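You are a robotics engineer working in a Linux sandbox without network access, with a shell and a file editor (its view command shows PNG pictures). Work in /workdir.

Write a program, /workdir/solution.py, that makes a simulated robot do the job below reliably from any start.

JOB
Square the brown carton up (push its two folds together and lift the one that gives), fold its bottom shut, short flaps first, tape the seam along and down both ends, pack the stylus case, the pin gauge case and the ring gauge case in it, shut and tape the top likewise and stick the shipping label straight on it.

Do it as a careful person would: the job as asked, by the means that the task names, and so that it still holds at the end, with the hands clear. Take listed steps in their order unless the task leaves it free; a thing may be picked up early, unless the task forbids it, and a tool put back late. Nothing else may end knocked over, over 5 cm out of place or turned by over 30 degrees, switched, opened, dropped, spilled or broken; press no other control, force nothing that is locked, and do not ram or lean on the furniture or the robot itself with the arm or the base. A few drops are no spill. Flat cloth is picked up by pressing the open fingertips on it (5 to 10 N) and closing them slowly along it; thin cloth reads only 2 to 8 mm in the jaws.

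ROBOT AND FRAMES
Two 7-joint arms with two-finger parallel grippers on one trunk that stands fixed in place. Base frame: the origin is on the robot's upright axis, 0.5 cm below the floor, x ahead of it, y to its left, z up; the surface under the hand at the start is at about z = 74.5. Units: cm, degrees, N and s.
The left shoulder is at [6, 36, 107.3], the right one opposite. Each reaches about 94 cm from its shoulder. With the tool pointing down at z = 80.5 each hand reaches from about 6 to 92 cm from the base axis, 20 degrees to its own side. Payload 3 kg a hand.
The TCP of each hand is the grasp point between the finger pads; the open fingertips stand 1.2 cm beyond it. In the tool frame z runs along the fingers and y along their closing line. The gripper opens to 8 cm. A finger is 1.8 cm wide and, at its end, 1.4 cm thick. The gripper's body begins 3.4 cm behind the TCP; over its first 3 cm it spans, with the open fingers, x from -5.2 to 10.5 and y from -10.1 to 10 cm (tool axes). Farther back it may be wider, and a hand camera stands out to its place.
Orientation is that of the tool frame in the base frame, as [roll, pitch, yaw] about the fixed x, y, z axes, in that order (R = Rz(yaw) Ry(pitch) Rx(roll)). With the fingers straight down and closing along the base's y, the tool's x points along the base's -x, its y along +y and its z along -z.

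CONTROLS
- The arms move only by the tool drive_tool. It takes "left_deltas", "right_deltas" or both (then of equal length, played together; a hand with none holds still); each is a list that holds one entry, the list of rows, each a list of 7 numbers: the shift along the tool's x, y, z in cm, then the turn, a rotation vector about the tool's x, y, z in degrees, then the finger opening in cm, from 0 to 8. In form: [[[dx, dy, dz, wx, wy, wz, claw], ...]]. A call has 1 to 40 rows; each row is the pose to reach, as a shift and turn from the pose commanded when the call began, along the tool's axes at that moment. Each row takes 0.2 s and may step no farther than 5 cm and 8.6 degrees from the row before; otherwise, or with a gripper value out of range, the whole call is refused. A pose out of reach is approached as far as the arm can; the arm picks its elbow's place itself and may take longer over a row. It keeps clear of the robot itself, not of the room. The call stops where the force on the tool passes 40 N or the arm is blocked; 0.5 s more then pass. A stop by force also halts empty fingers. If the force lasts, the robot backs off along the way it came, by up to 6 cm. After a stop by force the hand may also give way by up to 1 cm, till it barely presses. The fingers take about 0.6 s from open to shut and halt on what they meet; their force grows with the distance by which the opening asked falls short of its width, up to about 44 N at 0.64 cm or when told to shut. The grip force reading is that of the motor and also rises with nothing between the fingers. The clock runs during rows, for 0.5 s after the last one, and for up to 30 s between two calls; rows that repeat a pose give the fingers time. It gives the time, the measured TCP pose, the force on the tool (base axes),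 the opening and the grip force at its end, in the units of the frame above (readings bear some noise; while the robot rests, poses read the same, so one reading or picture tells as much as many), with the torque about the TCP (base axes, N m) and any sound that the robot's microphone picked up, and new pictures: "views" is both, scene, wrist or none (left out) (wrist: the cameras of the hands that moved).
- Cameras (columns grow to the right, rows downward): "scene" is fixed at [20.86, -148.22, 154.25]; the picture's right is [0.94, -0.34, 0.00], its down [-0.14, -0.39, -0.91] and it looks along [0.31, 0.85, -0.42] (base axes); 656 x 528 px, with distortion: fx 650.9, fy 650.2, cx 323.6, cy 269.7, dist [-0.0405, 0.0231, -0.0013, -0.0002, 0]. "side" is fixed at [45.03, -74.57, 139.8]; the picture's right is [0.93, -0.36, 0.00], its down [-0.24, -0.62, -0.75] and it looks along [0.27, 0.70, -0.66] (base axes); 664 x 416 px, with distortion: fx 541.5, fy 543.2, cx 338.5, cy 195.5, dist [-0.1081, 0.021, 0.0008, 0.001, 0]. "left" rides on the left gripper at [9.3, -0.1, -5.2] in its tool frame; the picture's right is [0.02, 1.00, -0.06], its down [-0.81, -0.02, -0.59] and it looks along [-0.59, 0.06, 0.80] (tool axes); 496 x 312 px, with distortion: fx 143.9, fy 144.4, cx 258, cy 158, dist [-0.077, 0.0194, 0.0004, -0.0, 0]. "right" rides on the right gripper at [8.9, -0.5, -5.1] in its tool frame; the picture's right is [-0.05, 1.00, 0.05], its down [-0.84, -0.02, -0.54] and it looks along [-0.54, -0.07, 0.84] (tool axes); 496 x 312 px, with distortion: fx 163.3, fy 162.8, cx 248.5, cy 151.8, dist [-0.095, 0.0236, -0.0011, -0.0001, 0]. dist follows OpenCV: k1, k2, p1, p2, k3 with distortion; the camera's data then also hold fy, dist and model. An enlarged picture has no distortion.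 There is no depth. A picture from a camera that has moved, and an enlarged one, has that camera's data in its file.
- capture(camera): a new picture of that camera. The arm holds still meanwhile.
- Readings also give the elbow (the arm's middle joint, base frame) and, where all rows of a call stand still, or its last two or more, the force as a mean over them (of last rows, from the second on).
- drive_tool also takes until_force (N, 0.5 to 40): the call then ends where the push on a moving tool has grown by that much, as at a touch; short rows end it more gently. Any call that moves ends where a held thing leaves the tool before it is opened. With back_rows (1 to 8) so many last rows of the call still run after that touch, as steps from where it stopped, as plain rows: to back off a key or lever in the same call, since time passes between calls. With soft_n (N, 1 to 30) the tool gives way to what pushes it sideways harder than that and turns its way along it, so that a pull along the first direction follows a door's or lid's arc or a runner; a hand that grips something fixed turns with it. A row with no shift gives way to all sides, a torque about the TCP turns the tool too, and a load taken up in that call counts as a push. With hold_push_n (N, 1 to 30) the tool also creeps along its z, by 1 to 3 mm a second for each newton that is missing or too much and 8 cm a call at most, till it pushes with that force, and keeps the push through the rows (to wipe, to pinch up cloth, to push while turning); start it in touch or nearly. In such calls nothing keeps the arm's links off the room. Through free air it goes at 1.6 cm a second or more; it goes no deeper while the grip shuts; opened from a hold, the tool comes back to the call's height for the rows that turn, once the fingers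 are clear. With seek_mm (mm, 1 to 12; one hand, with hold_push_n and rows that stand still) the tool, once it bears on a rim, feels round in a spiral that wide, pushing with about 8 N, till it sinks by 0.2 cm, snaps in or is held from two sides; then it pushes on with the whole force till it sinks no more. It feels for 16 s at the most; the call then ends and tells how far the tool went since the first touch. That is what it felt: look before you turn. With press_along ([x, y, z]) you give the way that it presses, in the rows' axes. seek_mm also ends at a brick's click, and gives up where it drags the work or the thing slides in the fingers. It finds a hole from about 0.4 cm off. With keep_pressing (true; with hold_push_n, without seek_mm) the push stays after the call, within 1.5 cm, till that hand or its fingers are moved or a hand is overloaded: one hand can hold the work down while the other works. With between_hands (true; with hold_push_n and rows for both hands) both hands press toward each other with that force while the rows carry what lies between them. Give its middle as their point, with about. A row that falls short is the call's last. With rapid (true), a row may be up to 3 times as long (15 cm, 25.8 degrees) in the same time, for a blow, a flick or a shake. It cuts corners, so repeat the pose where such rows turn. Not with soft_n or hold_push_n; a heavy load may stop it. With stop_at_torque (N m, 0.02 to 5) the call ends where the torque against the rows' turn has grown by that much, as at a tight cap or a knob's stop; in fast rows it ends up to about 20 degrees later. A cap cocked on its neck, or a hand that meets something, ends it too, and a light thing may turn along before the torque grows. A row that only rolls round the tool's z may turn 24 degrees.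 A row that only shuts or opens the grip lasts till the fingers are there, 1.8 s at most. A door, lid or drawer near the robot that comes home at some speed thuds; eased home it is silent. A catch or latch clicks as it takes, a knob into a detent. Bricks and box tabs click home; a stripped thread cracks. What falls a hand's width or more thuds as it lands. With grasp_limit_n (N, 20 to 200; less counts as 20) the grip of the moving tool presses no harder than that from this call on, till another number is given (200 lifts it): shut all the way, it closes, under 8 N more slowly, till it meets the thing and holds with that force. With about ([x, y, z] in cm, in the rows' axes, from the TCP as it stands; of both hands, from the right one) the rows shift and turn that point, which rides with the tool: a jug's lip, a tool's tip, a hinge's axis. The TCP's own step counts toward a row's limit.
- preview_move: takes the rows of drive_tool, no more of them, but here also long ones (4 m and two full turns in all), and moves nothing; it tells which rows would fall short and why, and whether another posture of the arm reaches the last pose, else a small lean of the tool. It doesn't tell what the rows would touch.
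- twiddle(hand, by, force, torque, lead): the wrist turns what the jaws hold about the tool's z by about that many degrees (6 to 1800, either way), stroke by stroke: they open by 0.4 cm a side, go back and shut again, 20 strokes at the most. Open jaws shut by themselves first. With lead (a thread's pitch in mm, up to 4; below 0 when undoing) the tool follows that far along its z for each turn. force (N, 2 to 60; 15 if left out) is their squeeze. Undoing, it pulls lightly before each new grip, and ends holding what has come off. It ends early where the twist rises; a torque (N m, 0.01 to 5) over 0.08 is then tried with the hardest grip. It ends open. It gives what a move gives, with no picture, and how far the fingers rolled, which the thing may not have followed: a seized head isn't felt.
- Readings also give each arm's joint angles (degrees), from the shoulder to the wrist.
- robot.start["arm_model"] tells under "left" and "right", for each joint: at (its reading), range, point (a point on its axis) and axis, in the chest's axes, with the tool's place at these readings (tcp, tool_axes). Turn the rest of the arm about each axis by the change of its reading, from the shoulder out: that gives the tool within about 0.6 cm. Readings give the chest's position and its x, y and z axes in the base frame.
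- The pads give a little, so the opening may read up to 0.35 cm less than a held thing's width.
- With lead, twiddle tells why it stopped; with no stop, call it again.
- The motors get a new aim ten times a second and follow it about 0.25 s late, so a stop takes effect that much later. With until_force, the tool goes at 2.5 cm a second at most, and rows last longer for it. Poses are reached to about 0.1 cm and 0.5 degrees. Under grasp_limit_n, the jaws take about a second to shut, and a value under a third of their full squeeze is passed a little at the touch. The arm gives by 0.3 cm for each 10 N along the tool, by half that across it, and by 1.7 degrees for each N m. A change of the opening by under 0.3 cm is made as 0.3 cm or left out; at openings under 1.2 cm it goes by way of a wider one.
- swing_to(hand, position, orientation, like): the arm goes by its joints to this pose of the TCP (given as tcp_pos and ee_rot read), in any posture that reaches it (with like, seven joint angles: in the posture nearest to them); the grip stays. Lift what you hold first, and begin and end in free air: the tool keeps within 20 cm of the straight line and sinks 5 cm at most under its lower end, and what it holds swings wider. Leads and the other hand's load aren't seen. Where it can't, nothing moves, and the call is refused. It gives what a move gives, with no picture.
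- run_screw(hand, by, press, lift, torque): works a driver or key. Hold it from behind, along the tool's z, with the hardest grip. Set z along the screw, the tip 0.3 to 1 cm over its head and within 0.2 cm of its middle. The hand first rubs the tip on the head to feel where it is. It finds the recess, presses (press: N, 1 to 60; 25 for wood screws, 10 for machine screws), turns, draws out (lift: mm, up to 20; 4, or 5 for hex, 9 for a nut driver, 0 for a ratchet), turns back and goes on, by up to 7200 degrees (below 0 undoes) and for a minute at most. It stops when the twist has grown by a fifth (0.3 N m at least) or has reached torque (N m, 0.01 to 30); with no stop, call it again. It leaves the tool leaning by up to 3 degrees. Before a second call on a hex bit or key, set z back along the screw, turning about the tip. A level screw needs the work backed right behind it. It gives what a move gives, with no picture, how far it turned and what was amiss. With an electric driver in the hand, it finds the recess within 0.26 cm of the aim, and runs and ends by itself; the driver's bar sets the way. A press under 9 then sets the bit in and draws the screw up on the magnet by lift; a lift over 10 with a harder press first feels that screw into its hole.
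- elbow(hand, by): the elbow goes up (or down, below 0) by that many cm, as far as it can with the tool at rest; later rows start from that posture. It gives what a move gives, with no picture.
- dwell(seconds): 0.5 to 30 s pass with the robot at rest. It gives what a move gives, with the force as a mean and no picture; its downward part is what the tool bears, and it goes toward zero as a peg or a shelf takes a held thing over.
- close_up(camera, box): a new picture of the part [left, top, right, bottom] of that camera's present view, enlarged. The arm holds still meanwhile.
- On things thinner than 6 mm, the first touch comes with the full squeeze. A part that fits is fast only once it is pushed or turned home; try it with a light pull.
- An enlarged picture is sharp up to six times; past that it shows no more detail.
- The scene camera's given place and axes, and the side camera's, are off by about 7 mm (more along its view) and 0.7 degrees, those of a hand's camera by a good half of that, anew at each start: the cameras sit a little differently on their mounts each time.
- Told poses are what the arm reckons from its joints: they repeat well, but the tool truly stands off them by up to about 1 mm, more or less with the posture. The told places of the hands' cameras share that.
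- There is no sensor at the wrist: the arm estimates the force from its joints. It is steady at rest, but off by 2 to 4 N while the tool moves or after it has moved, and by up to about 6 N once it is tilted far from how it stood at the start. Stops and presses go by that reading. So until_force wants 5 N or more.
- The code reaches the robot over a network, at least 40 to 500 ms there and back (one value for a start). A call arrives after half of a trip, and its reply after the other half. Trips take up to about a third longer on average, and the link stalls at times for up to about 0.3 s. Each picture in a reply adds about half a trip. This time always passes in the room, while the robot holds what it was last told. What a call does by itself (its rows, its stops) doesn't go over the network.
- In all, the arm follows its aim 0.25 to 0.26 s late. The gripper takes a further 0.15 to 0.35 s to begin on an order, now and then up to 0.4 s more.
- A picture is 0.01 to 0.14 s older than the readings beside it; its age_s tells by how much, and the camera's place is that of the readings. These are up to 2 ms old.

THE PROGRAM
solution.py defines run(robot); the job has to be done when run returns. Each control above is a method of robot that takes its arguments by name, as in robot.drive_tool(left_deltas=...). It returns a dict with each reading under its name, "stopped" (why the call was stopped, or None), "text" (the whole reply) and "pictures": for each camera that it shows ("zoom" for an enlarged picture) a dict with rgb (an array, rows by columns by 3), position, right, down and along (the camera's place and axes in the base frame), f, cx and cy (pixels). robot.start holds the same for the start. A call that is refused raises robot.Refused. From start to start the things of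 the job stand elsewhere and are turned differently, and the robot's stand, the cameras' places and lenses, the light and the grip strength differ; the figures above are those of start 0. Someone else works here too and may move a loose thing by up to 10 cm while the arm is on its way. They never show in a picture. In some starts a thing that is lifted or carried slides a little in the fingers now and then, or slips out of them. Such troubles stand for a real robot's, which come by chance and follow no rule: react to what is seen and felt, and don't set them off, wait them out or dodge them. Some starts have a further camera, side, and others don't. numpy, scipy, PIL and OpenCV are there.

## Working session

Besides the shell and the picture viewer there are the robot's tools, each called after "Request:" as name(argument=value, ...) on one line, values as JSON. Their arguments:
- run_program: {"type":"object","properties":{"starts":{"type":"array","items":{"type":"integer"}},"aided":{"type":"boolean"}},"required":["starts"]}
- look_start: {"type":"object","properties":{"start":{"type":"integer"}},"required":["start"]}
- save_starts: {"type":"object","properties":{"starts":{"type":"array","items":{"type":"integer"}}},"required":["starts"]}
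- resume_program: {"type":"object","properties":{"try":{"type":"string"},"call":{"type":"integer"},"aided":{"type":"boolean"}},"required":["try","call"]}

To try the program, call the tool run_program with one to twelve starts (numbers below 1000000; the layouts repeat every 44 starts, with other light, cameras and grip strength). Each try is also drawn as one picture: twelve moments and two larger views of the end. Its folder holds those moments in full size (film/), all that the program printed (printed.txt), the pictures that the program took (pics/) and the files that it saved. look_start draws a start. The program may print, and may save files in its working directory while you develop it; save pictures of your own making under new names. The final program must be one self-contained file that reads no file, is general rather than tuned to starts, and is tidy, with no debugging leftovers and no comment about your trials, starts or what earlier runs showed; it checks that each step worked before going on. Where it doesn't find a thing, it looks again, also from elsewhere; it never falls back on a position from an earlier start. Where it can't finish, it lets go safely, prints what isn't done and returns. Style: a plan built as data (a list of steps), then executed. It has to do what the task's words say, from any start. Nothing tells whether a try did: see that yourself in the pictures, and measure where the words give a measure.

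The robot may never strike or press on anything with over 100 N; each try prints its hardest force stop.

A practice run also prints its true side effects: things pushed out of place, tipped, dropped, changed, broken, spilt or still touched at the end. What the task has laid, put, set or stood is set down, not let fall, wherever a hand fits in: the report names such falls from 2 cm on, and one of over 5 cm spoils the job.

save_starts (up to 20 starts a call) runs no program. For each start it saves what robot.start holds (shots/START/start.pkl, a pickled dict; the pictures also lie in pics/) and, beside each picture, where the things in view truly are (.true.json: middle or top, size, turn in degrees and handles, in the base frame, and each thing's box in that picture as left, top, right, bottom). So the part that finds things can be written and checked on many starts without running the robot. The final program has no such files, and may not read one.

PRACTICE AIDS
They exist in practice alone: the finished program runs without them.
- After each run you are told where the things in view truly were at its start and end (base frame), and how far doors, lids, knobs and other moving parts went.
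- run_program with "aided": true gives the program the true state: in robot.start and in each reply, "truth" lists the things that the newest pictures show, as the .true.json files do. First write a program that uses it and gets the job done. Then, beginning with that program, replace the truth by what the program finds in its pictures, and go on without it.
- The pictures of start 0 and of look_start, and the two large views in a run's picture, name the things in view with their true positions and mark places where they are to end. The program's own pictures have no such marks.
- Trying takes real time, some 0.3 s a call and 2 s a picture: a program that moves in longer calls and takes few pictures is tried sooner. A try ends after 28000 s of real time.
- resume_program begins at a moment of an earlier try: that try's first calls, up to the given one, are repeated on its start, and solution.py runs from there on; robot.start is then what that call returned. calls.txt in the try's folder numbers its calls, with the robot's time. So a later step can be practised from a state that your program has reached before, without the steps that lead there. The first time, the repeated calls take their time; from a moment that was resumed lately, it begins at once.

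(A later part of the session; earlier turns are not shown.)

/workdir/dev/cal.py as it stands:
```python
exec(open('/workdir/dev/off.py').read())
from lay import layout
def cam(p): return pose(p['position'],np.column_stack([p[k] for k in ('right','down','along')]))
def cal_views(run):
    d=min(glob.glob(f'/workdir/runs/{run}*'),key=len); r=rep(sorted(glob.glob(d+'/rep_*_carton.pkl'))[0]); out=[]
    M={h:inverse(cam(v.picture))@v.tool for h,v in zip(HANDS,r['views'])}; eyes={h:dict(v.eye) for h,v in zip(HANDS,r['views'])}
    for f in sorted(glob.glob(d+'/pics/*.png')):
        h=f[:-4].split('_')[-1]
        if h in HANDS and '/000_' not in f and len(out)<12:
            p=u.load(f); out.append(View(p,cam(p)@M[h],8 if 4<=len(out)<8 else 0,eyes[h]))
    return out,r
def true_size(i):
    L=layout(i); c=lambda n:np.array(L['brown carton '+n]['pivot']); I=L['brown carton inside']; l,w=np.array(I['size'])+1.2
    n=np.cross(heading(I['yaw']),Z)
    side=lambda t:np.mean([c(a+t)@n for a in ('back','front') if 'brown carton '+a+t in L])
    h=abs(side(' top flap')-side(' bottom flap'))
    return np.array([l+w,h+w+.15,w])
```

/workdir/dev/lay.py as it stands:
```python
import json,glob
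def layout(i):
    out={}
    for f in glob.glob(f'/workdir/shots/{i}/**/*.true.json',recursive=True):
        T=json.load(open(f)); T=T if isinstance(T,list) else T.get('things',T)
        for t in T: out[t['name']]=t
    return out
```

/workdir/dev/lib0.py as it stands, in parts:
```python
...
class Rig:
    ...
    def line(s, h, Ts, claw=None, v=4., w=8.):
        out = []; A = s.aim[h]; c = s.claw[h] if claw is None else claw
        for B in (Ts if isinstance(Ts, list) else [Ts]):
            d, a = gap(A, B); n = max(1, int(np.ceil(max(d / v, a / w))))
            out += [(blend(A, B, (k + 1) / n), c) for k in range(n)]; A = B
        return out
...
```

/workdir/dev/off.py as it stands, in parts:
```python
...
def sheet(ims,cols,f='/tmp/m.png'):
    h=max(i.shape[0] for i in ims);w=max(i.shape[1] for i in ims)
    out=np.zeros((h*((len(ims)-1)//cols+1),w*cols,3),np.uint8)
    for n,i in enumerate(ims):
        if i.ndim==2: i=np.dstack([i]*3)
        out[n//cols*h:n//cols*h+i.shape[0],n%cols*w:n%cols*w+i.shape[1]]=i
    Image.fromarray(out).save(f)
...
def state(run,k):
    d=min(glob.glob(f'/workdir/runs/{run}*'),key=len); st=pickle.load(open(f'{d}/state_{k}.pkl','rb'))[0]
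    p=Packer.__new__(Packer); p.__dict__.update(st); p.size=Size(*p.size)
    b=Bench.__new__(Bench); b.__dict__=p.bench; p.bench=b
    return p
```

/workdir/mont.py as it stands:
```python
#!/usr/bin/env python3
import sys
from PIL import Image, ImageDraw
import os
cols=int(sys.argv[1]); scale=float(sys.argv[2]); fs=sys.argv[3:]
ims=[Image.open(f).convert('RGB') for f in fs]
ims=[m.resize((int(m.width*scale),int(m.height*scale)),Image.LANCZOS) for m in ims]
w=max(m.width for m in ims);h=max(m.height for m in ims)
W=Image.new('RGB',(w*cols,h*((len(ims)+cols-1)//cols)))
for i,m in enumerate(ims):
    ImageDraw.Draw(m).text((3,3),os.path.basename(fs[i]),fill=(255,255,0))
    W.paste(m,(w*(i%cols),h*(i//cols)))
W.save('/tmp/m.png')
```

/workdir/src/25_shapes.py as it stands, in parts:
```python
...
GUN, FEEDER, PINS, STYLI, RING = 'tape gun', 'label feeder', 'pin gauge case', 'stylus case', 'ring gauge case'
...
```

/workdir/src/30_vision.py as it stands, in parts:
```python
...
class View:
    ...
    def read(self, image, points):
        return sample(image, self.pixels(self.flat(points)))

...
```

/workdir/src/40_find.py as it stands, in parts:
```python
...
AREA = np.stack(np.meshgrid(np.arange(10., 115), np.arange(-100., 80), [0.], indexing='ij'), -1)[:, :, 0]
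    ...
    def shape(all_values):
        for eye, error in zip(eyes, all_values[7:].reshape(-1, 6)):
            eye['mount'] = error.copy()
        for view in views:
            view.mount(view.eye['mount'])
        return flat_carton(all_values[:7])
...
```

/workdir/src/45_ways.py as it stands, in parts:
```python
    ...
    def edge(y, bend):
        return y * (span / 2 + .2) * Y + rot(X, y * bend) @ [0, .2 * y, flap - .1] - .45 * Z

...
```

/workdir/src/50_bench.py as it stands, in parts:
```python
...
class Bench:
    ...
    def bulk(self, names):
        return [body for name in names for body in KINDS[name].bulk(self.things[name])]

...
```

View /tmp/m.png

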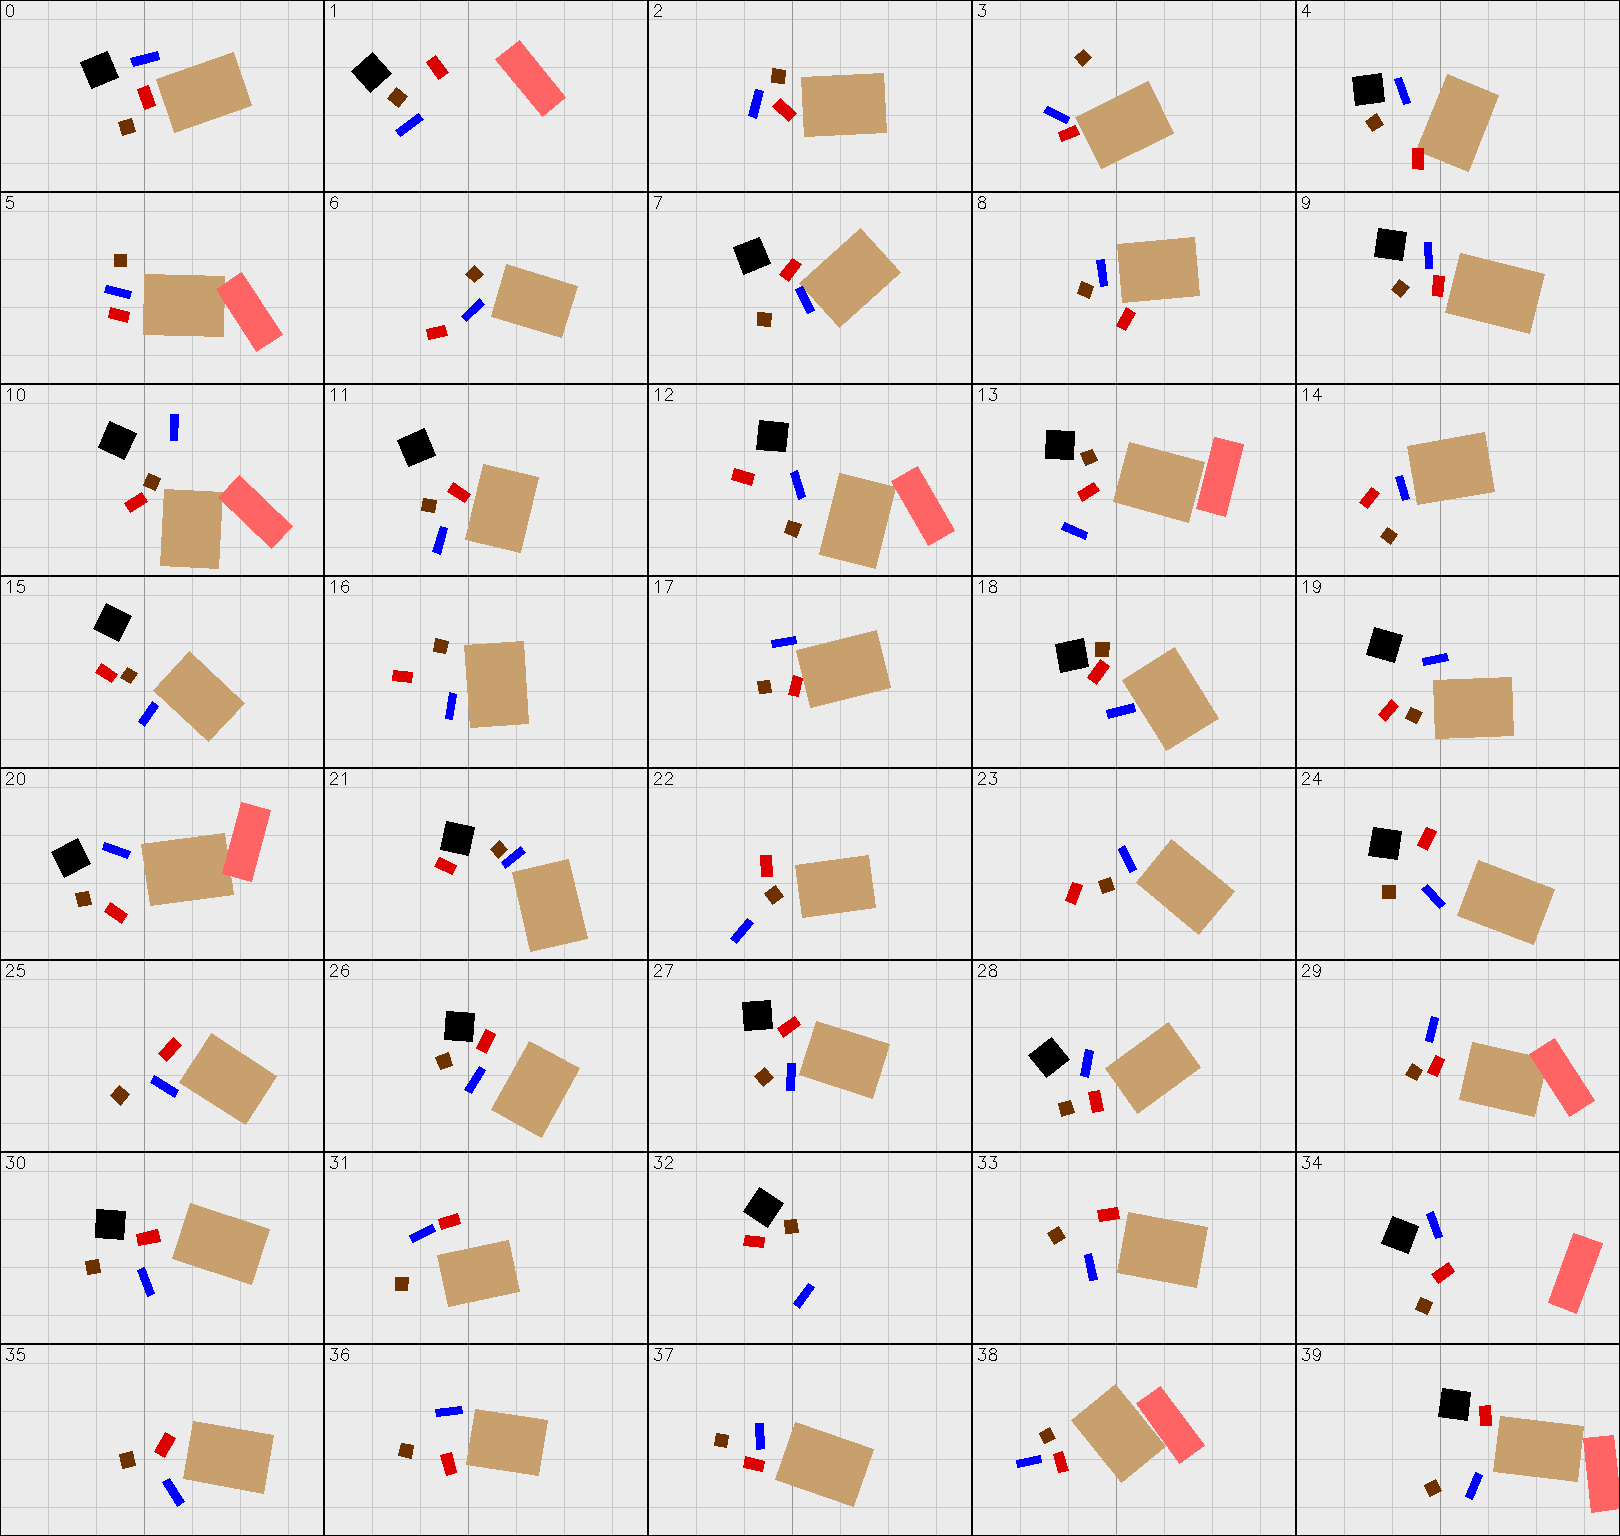

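```bash
cd /workdir && ls runs | tail -40 | tr '\n' ' '; cat > dev/bmap.py <<'E'
exec(open('/workdir/dev/cal.py').read())
S=3
def P(p): return (int((70-p[1])*S),int((108-p[0])*S))
def bmap(p,title='',extra=()):
    b=p.bench; im=np.full((int(88*S),int(150*S),3),240,np.uint8)
    for q in AREA[b.clutter]: cv2.circle(im,P(q),2,(150,190,150),-1)
    for q in AREA[AREA@b.edge[0]<b.edge[1]]: cv2.circle(im,P(q),2,(190,190,190),-1)
    for x in range(40,101,20): cv2.line(im,P((x,-80)),P((x,70)),(200,200,200))
    for y in range(-60,61,20): cv2.line(im,P((20,y)),P((110,y)),(200,200,200) if y else (150,150,150))
    def poly(bodies,col,fill=True):
        for body in bodies:
            h=cv2.convexHull(np.int32([P(q) for q in body])); cv2.fillConvexPoly(im,h,col) if fill else cv2.polylines(im,[h],True,col)
    poly(p.bodies(),(200,160,110)); poly(b.leaflet,(120,120,255))
    for n,col in ((STYLI,(0,0,255)),(PINS,(220,0,0)),(RING,(110,50,0)),(FEEDER,(0,0,0)),(GUN,(255,100,100))):
        if n in b.things: poly(b.bulk([n]),col)
    for bodies,col in extra: poly(bodies,col,False)
    cv2.putText(im,str(title),(4,16),0,.55,(0,0,0)); cv2.rectangle(im,(0,0),(im.shape[1]-1,im.shape[0]-1),(0,0,0)); return im
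E
python3 - <<'E'
exec(open('dev/bmap.py').read())
sheet([bmap(state(f'108_start{i}',2),i) for i in (2,7,12,21,23,26,33,39)]+[bmap(state('098_start1',2),1)],3)
print(AREA.shape,AREA[0,0],AREA[-1,-1])
E
sed -n '/^def find_clutter/,/^$/p;/^def find_edge/,/^$/p' src/40_find.py
```

```text
090_start2 091_start2 092_start2 093_start2 094_start2 095_start2 096_start1 096_start2 096_start23 096_start7 097_start2 098_start1 098_start12 098_start2 098_start21 098_start23 098_start7 099_start21 100_start21 101_start2 102_start23 103_start23 104_start23 105_start23 106_start1 106_start12 106_start2 106_start23 106_start30 106_start35 107_start1 108_start12 108_start2 108_start21 108_start23 108_start26 108_start33 108_start39 108_start7 109_start2 (105, 180, 3) [  10. -100.    0.] [114.  79.   0.]
def find_edge(views, carton):
    """The bench's front edge, or else the near limit of the views, as (normal toward the bench, offset)."""
    ground = AREA + carton[3] * Z
    seen = [ndimage.minimum_filter(view.read(view.clear, ground), 7) > .9 for view in views]
    slopes = [slope(view.read(image, ground)) * sighted[..., None]
              for view, sighted in zip(views, seen) for image in (view.light, view.warm, view.green)]
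    best = 70, X, np.median(AREA[np.any(seen, 0).argmax(0), 0, 0])
    for yaw in np.arange(-30, 30.1, .5):
        normal = heading(yaw)
        lines = np.int32(np.maximum(ground @ normal, 0) + .5).ravel()
        votes = sum(abs(np.bincount(lines, np.tanh(s @ normal[:2] / .08).ravel())) for s in slopes)
        votes = (votes - ndimage.median_filter(votes, 15))[12:max(int(carton[:2] @ normal[:2]) - 6, 13)]
        if votes.max() > best[0]:
            best = votes.max(), normal, 12 + votes.argmax()
    return best[1:]

def find_clutter(views, z):
    """The cm of the area that show more than plain bench or mat in every view of them."""
    ground = AREA + z * Z
    plain = np.zeros(AREA.shape[:2], bool)
    for view in views:
        images = [view.read(image, ground) for image in (view.light, view.warm, 2 * view.green)]
        marks = sum(abs(image - ndimage.median_filter(image, 9)) for image in images)
        plain |= (marks < .3) & (view.read(view.clear, ground) > .5)
    return ndimage.binary_closing(~plain, np.ones((5, 5)))
```

View /tmp/m.png

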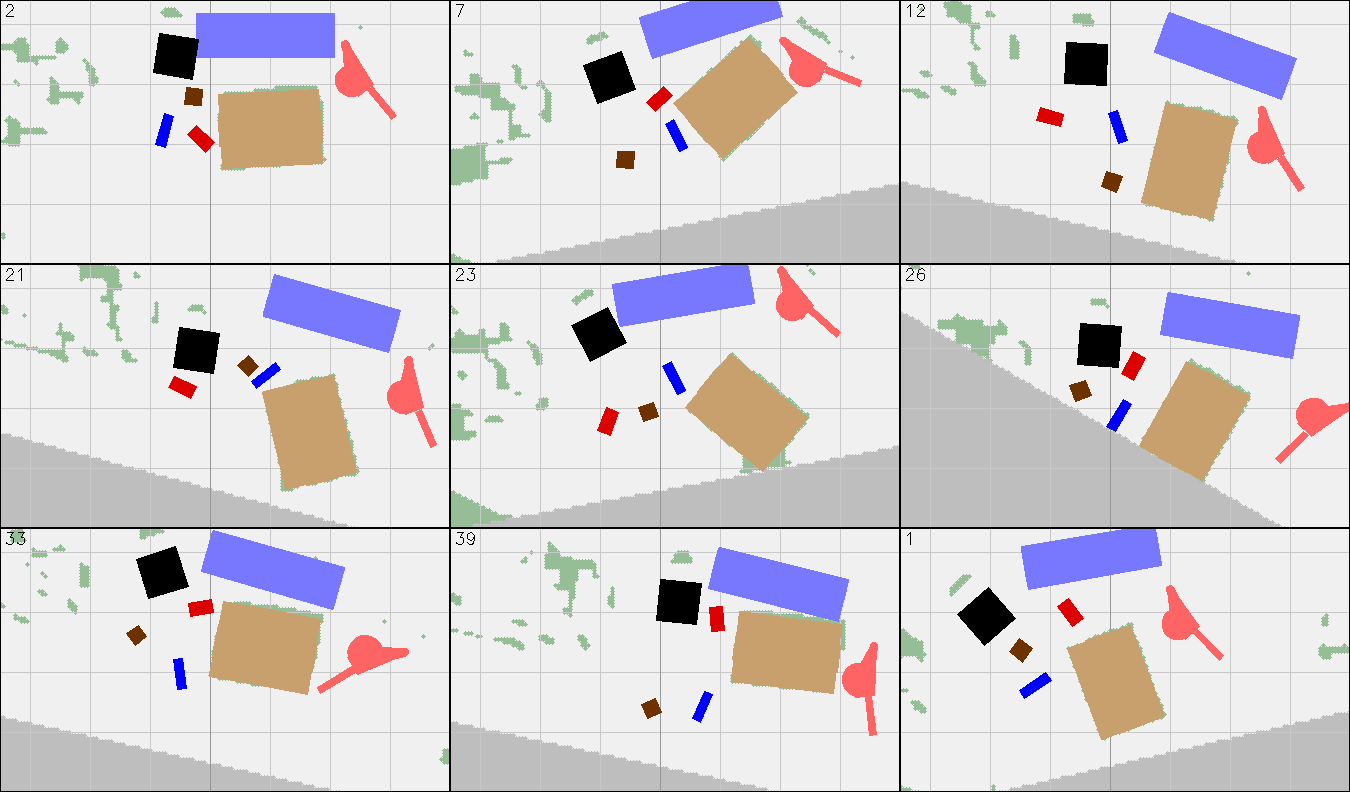

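```bash
cd /workdir; ls runs/108_start26/pics | head -40 | tr '\n' ' '; echo; grep -n '^==' runs/108_start26/log.txt; sed -n '/^class View/,/^def outline/p' src/30_vision.py
```

```text
000_left.json 000_left.png 000_right.json 000_right.png 000_scene.json 000_scene.png 000_side.json 000_side.png 002_left.json 002_left.png 003_right.json 003_right.png 005_left.json 005_left.png 006_right.json 006_right.png 014_zoom.json 014_zoom.png 016_zoom.json 016_zoom.png 019_zoom.json 019_zoom.png 021_zoom.json 021_zoom.png 024_zoom.json 024_zoom.png 026_zoom.json 026_zoom.png 029_left.json 029_left.png 030_right.json 030_right.png 032_left.json 032_left.png 033_right.json 033_right.png 036_left.json 036_left.png 037_right.json 037_right.png 
1:== 0 measure the flat carton (call 0)
15:== 1 survey the bench (call 22)
23:== 2 square the carton up (call 28)
52:== 3 stand it bottom up (call 57)
62:== 4 fold the short bottom flaps (call 67)
81:== 5 fold the long bottom flaps (call 86)
class View:
    """A picture of a hand's camera. The eye holds that camera's colour cast and the error of its mount."""

    def __init__(self, picture, tool, opening, eye):
        self.picture, self.tool, self.eye = picture, tool, eye
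        self.mount(eye['mount'])
        logs = np.log(cv2.GaussianBlur(np.float32(picture['rgb']), (0, 0), .8) + 6)
        red, green, blue = np.moveaxis(logs, 2, 0)
        self.warm, self.green, self.light = red - blue, green - (red + blue) / 2, logs.mean(2)
        self.planes = np.moveaxis(np.float32(picture['rgb']), 2, 0) ** GAMMA
        self.clear = np.ones_like(red)
        self.clear = self.without(apply(tool, part) for part in hand_parts(opening)).clear

    def mount(self, error):
        turn = self.tool[:3, :3]
        told = np.column_stack([self.picture[k] for k in ('right', 'down', 'along')])
        self.place = self.picture['position'] + turn @ error[:3]
        self.axes = cv2.Rodrigues(turn @ np.radians(error[3:]))[0] @ told

    def without(self, bodies):
        """This view with what some convex bodies cover left out."""
        view = copy(self)
        for body in bodies:
            view.clear = view.clear * (1 - self.cover(body))
        return view

    def cover(self, body):
        """The pixels that a convex body covers."""
        corners = np.float32(np.clip(self.flat(body), -20, 20))
        hull = cv2.convexHull(corners)[:, 0]
        rim = np.concatenate(np.linspace(hull, np.roll(hull, -1, 0), 12, axis=1))
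        return cv2.fillPoly(np.zeros_like(self.clear), [np.int32(self.pixels(rim).round())], 1)

    def flat(self, points):
        seen = (points - self.place) @ self.axes
        return seen[..., :2] / np.maximum(seen[..., 2:], .3)

    def pixels(self, flat):
        p = self.picture
        if p.get('dist') is not None:
            k1, k2, p1, p2 = p['dist'][:4]
            near = np.clip(flat, -3, 3)
            r2 = np.minimum((near ** 2).sum(-1, keepdims=True), 6)
            flat = flat * (1 + r2 * (k1 + r2 * k2) + 2 * (near @ [p2, p1])[..., None]) + r2 * [p2, p1]
        return flat * [p['f'], p.get('fy', p['f'])] + [p['cx'], p['cy']]

    def read(self, image, points):
        return sample(image, self.pixels(self.flat(points)))

    def tint(self, name):
        """How much each pixel has a colour, from 0 to 1."""
        warm, green = self.eye['cast']
        bright = np.percentile(self.light[::4, ::4], 97)
        return COLOURS[name][0](self.warm - warm, self.green - green, self.light - bright)

    def contrast(self, name):
        return np.dstack([self.warm, self.green, self.light]) @ np.float32(COLOURS[name][1])

    def balance(self, points):
        """Take the commonest pale colour at these points of the bench for grey."""
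        seen = points[self.read(self.clear, points) > .9]
        hues = np.column_stack([self.read(self.warm, seen), self.read(self.green, seen)])
        cast = np.median(hues[(abs(hues) < [.55, .2]).all(1)], 0)
        for _ in range(4):
            cast = np.median(hues[(abs(hues - cast) < [.18, .07]).all(1)], 0)
        self.eye['cast'] = cast


def slope(image):
    return np.dstack([ndimage.gaussian_filter(image, .8, order=order) for order in ((0, 1), (1, 0))])


def search(shape, start, colour, views, radius, yaws, cell=.5):
    """Slide and turn a shape (x, y, yaw, ...) to where it covers its colour best. Gives (score, values)."""
    points = np.concatenate(shape(start))
    middle = np.array([start[0], start[1], points[:, 2].mean()])
    turned = [np.r_[start[:2], start[2] + yaw, start[3:]] for yaw in yaws]
    steps, scores = int(radius / cell), 0
    for view in views:
        def shadow(body):
            rays = body - view.place
            far = (middle[2] - view.place[2]) / np.minimum(rays[:, 2:], -4)
            return (view.place + rays * far - middle)[:, 1::-1] / cell
        shadows = [[shadow(body) for body in shape(values)] for values in turned]
        half = int(min(max(abs(s).max() for bodies in shadows for s in bodies), 50 / cell)) + 6
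        span = np.arange(-half - steps, half + steps + 1) * cell
        ground = middle + span[:, None, None] * X + span[:, None] * Y
        pixels = view.pixels(view.flat(ground))
        edges = slope(sample(view.contrast(colour), pixels))
        edges /= np.hypot(np.linalg.norm(edges, axis=2, keepdims=True), .07)
        seen = np.dstack([sample(view.tint(colour), pixels) - .5, edges])
        seen = np.float32(seen * ndimage.minimum_filter(sample(view.clear, pixels), 7)[..., None])
        maps = []
        for bodies in shadows:
            inside = np.zeros((2 * half + 1,) * 2, np.float32)
            for body in bodies:
                cv2.fillConvexPoly(inside, cv2.convexHull(np.int32((body + half) * 16)), 1, shift=4)
            around = cv2.dilate(inside, np.ones((7, 7))) - inside
            rim = slope(inside)
            pattern = np.dstack([inside / inside.sum() - around / around.sum(), rim / np.linalg.norm(rim, axis=2).sum()])
            maps.append(cv2.matchTemplate(seen, pattern, cv2.TM_CCORR) / 2)
        scores = scores + np.array(maps) / len(views)
    best, i, j = np.unravel_index(scores.argmax(), scores.shape)
    turned[best][:2] += (i - steps) * cell, (j - steps) * cell
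    return scores.max(), turned[best]


def outline(bodies, view):
```

```bash
cd /workdir && ./mont.py 3 1 runs/108_start26/pics/029_left.png runs/108_start26/pics/030_right.png runs/108_start26/pics/032_left.png runs/108_start2/pics/029_left.png runs/108_start2/pics/030_right.png runs/108_start2/pics/032_left.png runs/108_start21/pics/029_left.png runs/108_start21/pics/030_right.png runs/108_start21/pics/032_left.png
```

```text
(no output)
```

View /tmp/m.png

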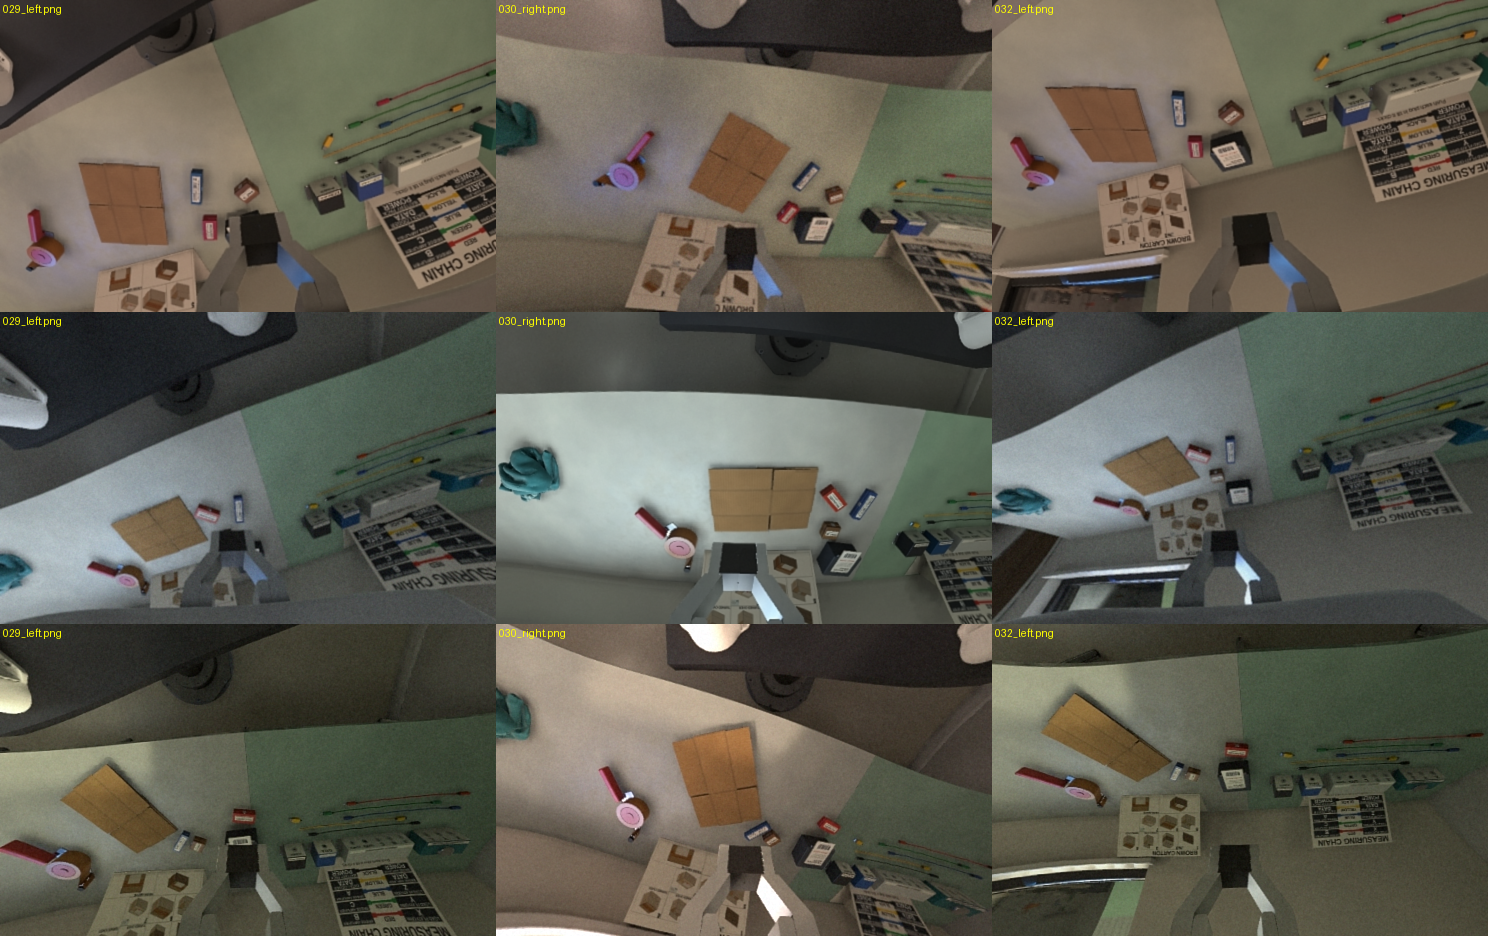

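```bash
cd /workdir; sed -n '/^== 4/,$p' runs/108_start23/log.txt | cut -c1-230 | tail -32
```

```text
   ring gauge case 0.80 58.85 3.94 20.11 74.25 0.98 | true [59.0, 4.0, 75.9] -70.0 
   ring gauge case 1.00 58.90 3.98 19.85 74.25 0.98 | true [59.0, 4.0, 75.9] -70.0 
#106 t=201.8 l:[57.8 3.5 80.8] e=0.06 F=[ 2 -0 -1] g=8.0 el=[ 18 11 124] lb=62 lw=88 rb=63 
#107 t=204.0 l:[57.8 3.6 76.9] e=0.01 F=[ 1 -1 1] g=8.0 el=[ 19 10 122] lb=62 lw=88 rb=63 
#108 t=206.1 l:[57.8 3.6 76.9] e=0.02 F=[ 1 -1 1] g=5.3 el=[ 19 10 122] lb=62 lw=88 rb=63 
#109 t=207.5 l:[57.8 3.6 82.8] e=0.08 F=[ 2 -1 0] g=5.3 el=[ 18 11 126] lb=62 lw=88 rb=63 
#110 t=215.6 l:[44.9 50.1 79.8] e=0.11 F=[ 2 -1 -2] g=5.3 lb=62 rb=63 rw=88 
#111 t=217.9 l:[44.9 50.2 76.9] e=0.16 F=[2 0 2] g=5.3 lb=62 rb=63 rw=88 TOUCH
#112 t=219.5 l:[44.9 50.2 76.9] e=0.01 F=[2 0 1] g=8.0 lb=62 rb=63 rw=88 
#113 t=220.5 l:[44.9 50.3 82.8] e=0.09 F=[ 2 1 -1] g=8.0 lb=62 rb=63 rw=88 
#114 t=225.5 l:[ 37.9 -1.7 114.2] e=0.11 F=[ 1 -2 0] g=0.0 lb=62 lw=88 rb=63 rw=88 
   carton 0.74 53.09 -29.55 105.85 74.25 89.53 57.00 0.00 | true [53.1, -28.9, 90.2] -75.0 lb=62 lw=88 rb=63 rw=88
   spot 4.93 56.00 -4.00 18.00 
#117 t=230.2 r:[ 46.6 -31.4 100.6] e=0.15 F=[0 0 0] g=4.0 l:[ 38 34 114.2] e=0.03 F=[ 2 -2 1] g=0.0 lb=62 lw=88 rb=63 rw=88 
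#118 t=231.6 r:[ 46.5 -31.4 96.6] e=0.10 F=[ 0 1 -0] g=4.0 lb=62 lw=88 rb=63 rw=88 
#119 t=233.2 r:[ 46.5 -31.4 96.7] e=0.11 F=[ 1 1 -0] g=0.3 lb=62 lw=87 rb=63 rw=87 @52.9,-29,90.2,-74 
#120 t=241.8 r:[52.2 -1.3 97 ] e=0.25 F=[-1 -1 -2] g=0.3 lb=62 lw=87 rb=63 rw=87 @55.3,-7.4,90.4,-158 
#121 t=244.6 r:[54.1 2.6 96.6] e=0.26 F=[-2 -1 1] g=0.3 lb=62 lw=87 rb=63 rw=87 @56.8,-3.7,90.2,-162 
#122 t=246.2 r:[54.1 2.6 96.5] e=0.27 F=[-2 -0 0] g=4.0 lb=62 lw=87 rb=63 rw=87 
#123 t=247.2 r:[ 54.1 2.6 101.5] e=0.26 F=[-1 -1 -0] g=4.0 lb=62 lw=87 rb=63 rw=87 
#124 t=250.8 l:[ 38 24 114.2] e=0.06 F=[ 1 1 -3] g=0.0 r:[ 38.1 -31.8 114.2] e=0.18 F=[ 1 -1 -0] g=0.0 lb=62 rb=63 rw=87 
   carton 0.76 56.42 -4.03 17.85 74.25 86.74 57.76 0.00 | true [56.8, -3.7, 90.2] -162.0 lb=62 rb=63 rw=87
   spot 1.47 56.42 -4.03 17.85 
#127 t=257.0 l:[54.3 -2 99 ] e=0.18 F=[ 2 -2 -0] g=8.0 el=[ 8 15 132] r:[ 58.8 -10.9 100.2] e=0.20 F=[ 4 -4 0] g=8.0 lb=62 lw=87 rb=63 rw=87 
#128 t=266.1 l:[55.6 -1.7 92.8] e=0.11 F=[-0 0 -0] g=6.3 el=[ 15 15 131] lb=62 lw=87 rb=81 rw=87 @57.6,-3.5,90.2,-163 
#129 t=268.3 l:[55.5 -1.7 90.8] e=0.13 F=[ 0 -1 4] g=6.0 el=[ 15 14 130] lb=62 lw=87 rb=101 rw=87 
#130 t=271.4 r:[57.6 -7 98 ] e=1.14 F=[ 1 -14 28] g=8.0 bb=12 bt=-19 ft=21 lb=62 lw=87 rb=101 rw=87 @57.1,-1.1,89.8,-163 
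#131 t=273.3 l:[ 55.5 -1.7 101.9] e=0.11 F=[-0 -1 -0] g=6.0 bb=12 bt=-19 ft=21 lb=62 lw=87 rb=101 rw=87 
#132 t=276.9 l:[ 38.4 24 114.2] e=0.10 F=[ 1 -1 0] g=0.0 bb=12 bt=-19 ft=21 lb=63 lw=87 rb=101 rw=87 
#133 t=278.2 r:[57.8 -6.6 98.2] e=7.38 F=[ 6 -6 13] g=8.0 bb=10 bt=-13 ft=17 lb=62 lw=88 rb=84 rw=88 @57,-0.8,90,-163 stopped in row 4 (right hand): the force on the tool passed its limit at 47 N (the readings are from after the s
#134 t=279.2 r:[57.7 -6 98.3] e=7.17 F=[ 5 -5 10] g=8.0 bb=8 bt=-11 ft=16 lb=62 lw=89 rb=77 rw=89 @56.7,0,90,-163 stopped in row 3 (right hand): the force on the tool passed its limit at 52 N (the readings are from after the stop)
!! Jolt('stopped in row 3 (right hand): the force on the tool passed its limit at 52 N (the readings are from after the stop); the commanded pose is now the measured one') ['fold_longs:1650', 'move:206', 'follow:220', 'follow:214'
```

```bash
cd /workdir && for d in runs/098* runs/108* runs/096* runs/10[0-5]*; do awk -v d=$(basename $d) '/^== (5|15) /{f=1;n=0} /^== (6|16) /{f=0} f&&/^   carton/{c=$0} f&&/l:.* g=8.0 .*r:.*g=8.0/&&!n{n=1; print d, substr(c,1,130); next} f&&n&&n<4{n++; s=$0; gsub(/el=\[[^]]*\]/,"",s); gsub(/t=[0-9.]*/,"",s); gsub(/[lr]w=[0-9]*/,"",s); print "     ", substr(s,1,125)}' $d/log.txt; done
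```

```text
098_start1    carton 0.61 55.97 0.13 12.57 74.09 87.14 57.00 0.00 | true [56.0, 0.1, 89.0] -168.0 lb=59 rb=61 rw=87
      #111  l:[55.5 2.3 90.6] e=0.24 F=[2 0 4] g=6.1    @55.7,0.1,89,-168 
      #112  l:[55.4 2.3 90.4] e=0.28 F=[2 1 6] g=6.1  lb=92  rb=92  
      #113  r:[56.5 -2.5 96.2] e=0.10 F=[-2 -1 9] g=8.0 bb=29 lb=93  rb=93  
098_start1    carton 0.73 53.97 -3.43 17.70 74.09 91.16 57.00 -4.81 | true [53.7, -3.3, 75.0] -163.0 bt=-6 ft=-6 lt=53 rt=52
      #282  l:[53.2 -1.1 83.9] e=0.14 F=[-1 2 5] g=6.0 bb=88 b-6 fb=88 f-6 l r 
      #283  l:[53.2 -1 83.6] e=0.17 F=[-0 2 5] g=6.0 bb=88 b-6 fb=88 f-6 l r 
      #284  r:[54.9 -6.2 89.6] e=0.24 F=[-1 -2 7] g=8.0 b-6 f l r 
098_start12    carton 0.76 52.13 -10.04 24.31 73.09 87.22 57.00 0.00 | true [52.3, -9.8, 89.4] -156.0 lb=60 lw=87 rb=63 rw=87
      #134  l:[51 -7.6 92 ] e=0.12 F=[-0 -1 2] g=6.1 lb=82  rb=81  @53.1,-9.6,89.4,-157 
      #135  l:[51 -7.6 90.3] e=0.11 F=[-1 1 4] g=6.1 lb=96  rb=98  
      #136  r:[ 53.4 -12.7 96.8] e=0.14 F=[-0 -4 7] g=8.0 bb=36 lb=96  rb=98  
098_start21    carton 0.71 49.99 -7.89 24.20 74.00 86.60 57.88 0.00 | true [50.2, -7.7, 90.5] -156.0 lb=62 lw=87 rb=62 rw=87
      #105  l:[48.7 -5.3 91.6] e=0.16 F=[-2 -3 4] g=5.0  lb=93  rb=95  @50.9,-7.5,90.5,-156 
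      #106  l:[48.7 -5.3 91.3] e=0.20 F=[-2 -2 5] g=5.1  lb=96  rb=98  
      #107  r:[ 51.3 -10.7 98 ] e=0.32 F=[-0 -3 7] g=8.0 bb=33 lb=96  rb=98  
098_start23    carton 0.65 56.15 -9.89 198.99 74.28 85.96 58.08 0.00 | true [55.6, -10.0, 90.2] 18.0 lb=62 lw=87 rb=63
      #132  l:[55.3 -7.5 93.1] e=0.05 F=[ 3 -2 3] g=6.4 lb=79  rb=79  @55.9,-10,90.2,17 
      #133  l:[55.4 -7.4 91.2] e=0.11 F=[1 0 2] g=6.1 lb=96  rb=96  
      #134  r:[ 57 -12.5 97.4] e=0.21 F=[ 6 -7 6] g=8.0 b fb=30 lb=96  rb=96  
098_start7    carton 0.80 56.41 -9.95 17.86 73.78 87.36 58.17 0.00 | true [56.7, -9.7, 90.1] -162.0 lb=61 rb=64 rw=87
      #108  l:[55.4 -6.6 91.3] e=0.26 F=[-1 1 4] g=4.9 lb=94  rb=94  
      #109  l:[55.4 -6.6 91 ] e=0.27 F=[-2 1 4] g=4.9 lb=97  rb=97  
      #110  r:[ 57.5 -13 97.8] e=0.13 F=[-0 0 8] g=7.9 bb=39 lb=97  rb=98  
108_start2    carton 0.70 52.25 -0.11 173.73 74.78 86.98 59.66 0.00 | true [51.9, 0.0, 91.6] -6.0 lb=63 lw=87 rb=64
      #106  l:[52.8 2.9 92.7] e=0.26 F=[-0 -2 3] g=5.0 lb=95  rb=96  
      #107  l:[52.8 2.9 92.4] e=0.30 F=[-0 -1 4] g=5.1 lb=97  rb=98  
      #108  r:[52.1 -3 98.9] e=0.21 F=[-0 3 7] g=8.0 fb=39 lb=98  rb=98  
108_start23    carton 0.76 56.42 -4.03 17.85 74.25 86.74 57.76 0.00 | true [56.8, -3.7, 90.2] -162.0 lb=62 rb=63 rw=87
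      #128  l:[55.6 -1.7 92.8] e=0.11 F=[-0 0 -0] g=6.3  lb=62  rb=81  @57.6,-3.5,90.2,-163 
      #129  l:[55.5 -1.7 90.8] e=0.13 F=[ 0 -1 4] g=6.0  lb=62  rb=101  
      #130  r:[57.6 -7 98 ] e=1.14 F=[ 1 -14 28] g=8.0 bb=12 b-19 f lb=62  rb=101  @57.1,-1.1,89.8,-163 
108_start33    carton 0.74 59.94 -8.10 12.27 75.02 87.36 55.29 0.00 | true [60.4, -7.9, 91.9] -168.0 lb=63 rb=64 rw=87
      #100  l:[59.2 -4.6 93 ] e=0.15 F=[ 0 -0 5] g=4.8 lb=95  rb=95  
      #101  l:[59.2 -4.6 92.6] e=0.12 F=[-1 0 5] g=4.8 lb=99  rb=99  
      #102  r:[ 60.6 -11.3 99.7] e=0.18 F=[-1 -1 5] g=8.0 bb=38 lb=99  rb=99  
```

```bash
cd /workdir && grep -l ' moved ' runs/*/log.txt; grep -h ' moved ' runs/*/log.txt | cut -c1-150 | head; for i in 7 21; do tail -7 runs/108_start$i/log.txt | cut -c1-330; done; grep -il 'someone\|moved by' runs/*/*.txt | head; ls runs/108_start7
```

```text
   stylus case 0.59 62.31 -5.52 28.71 73.74 0.93 | true [63.0, -5.4, 75.1] -153.0 
   stylus case 0.89 62.69 -5.53 27.08 73.74 0.98 | true [63.0, -5.4, 75.1] -153.0 
#49 t=52.4 l:[60.6 -6.7 79.8] e=0.19 F=[-2 2 1] g=6.0 lw=2 
#50 t=54.6 l:[60.6 -6.7 75.7] e=0.18 F=[-1 0 0] g=6.0 lw=2 
#51 t=56.2 l:[60.5 -6.7 75.7] e=0.18 F=[-1 0 0] g=3.3 lw=2 
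#52 t=57.6 l:[60.6 -6.7 81.6] e=0.19 F=[-0 1 -0] g=0.0 lw=2 stopped in row 4 (left hand): the held thing left the tool; the commanded pose is now the measured one
!! Failed('stopped in row 4 (left hand): the held thing left the tool; the commanded pose is now the measured one') ['square_up:1551', 'settle:1454', 'set_aside:1428', 'take:1363']
   pin gauge case 1.00 69.34 17.26 63.86 73.98 0.94 | true [69.3, 17.4, 75.5] -116.0 
#119 t=217.9 l:[70.3 19.2 80.4] e=0.19 F=[-0 -2 1] g=7.2 lb=64 rb=63 rw=88 
#120 t=220.2 l:[70.2 18.9 76.4] e=0.16 F=[ 0 -3 1] g=7.2 lb=64 rb=63 rw=88 
#121 t=222.1 l:[70.2 18.9 76.4] e=0.17 F=[ 1 -3 1] g=4.2 lb=64 rb=63 rw=88 
#122 t=223.6 l:[70.2 19.1 82.4] e=0.16 F=[ 1 -3 -4] g=4.2 lb=64 rb=63 rw=88 
#123 t=226.1 l:[ 69.3 20.4 103.9] e=38.96 F=[-2 -2 1] g=0.5 lb=64 rb=63 rw=88 heard: thud | stopped in row 9 (left hand): the held thing left the tool; the commanded pose is now the measured one
!! Failed('stopped in row 9 (left hand): the held thing left the tool; the commanded pose is now the measured one') ['fold_longs:1636', 'settle:1454', 'set_aside:1436', 'set_down:1373']
calls.txt
film
film.png
fit_012_carton.jpg
fit_014_carton.jpg
fit_016_carton.jpg
fit_018_carton.jpg
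fit_020_carton.jpg
fit_022_carton.jpg
fit_029_label.jpg
fit_030_label.jpg
fit_031_label.jpg
fit_032_label.jpg
fit_033_label.jpg
fit_034_label.jpg
fit_035_label.jpg
fit_036_label.jpg
fit_037_stylus.jpg
fit_038_stylus.jpg
fit_039_stylus.jpg
fit_040_stylus.jpg
fit_041_stylus.jpg
fit_042_stylus.jpg
fit_044_carton.jpg
fit_045_carton.jpg
fit_047_stylus.jpg
fit_048_stylus.jpg
log.txt
pics
printed.txt
rep_022_carton.pkl
rep_030_label.pkl
rep_032_label.pkl
rep_034_label.pkl
rep_036_label.pkl
rep_038_stylus.pkl
rep_040_stylus.pkl
rep_042_stylus.pkl
rep_045_carton.pkl
rep_047_stylus.pkl
rep_048_stylus.pkl
solution.py
state_0.pkl
state_1.pkl
state_2.pkl
```

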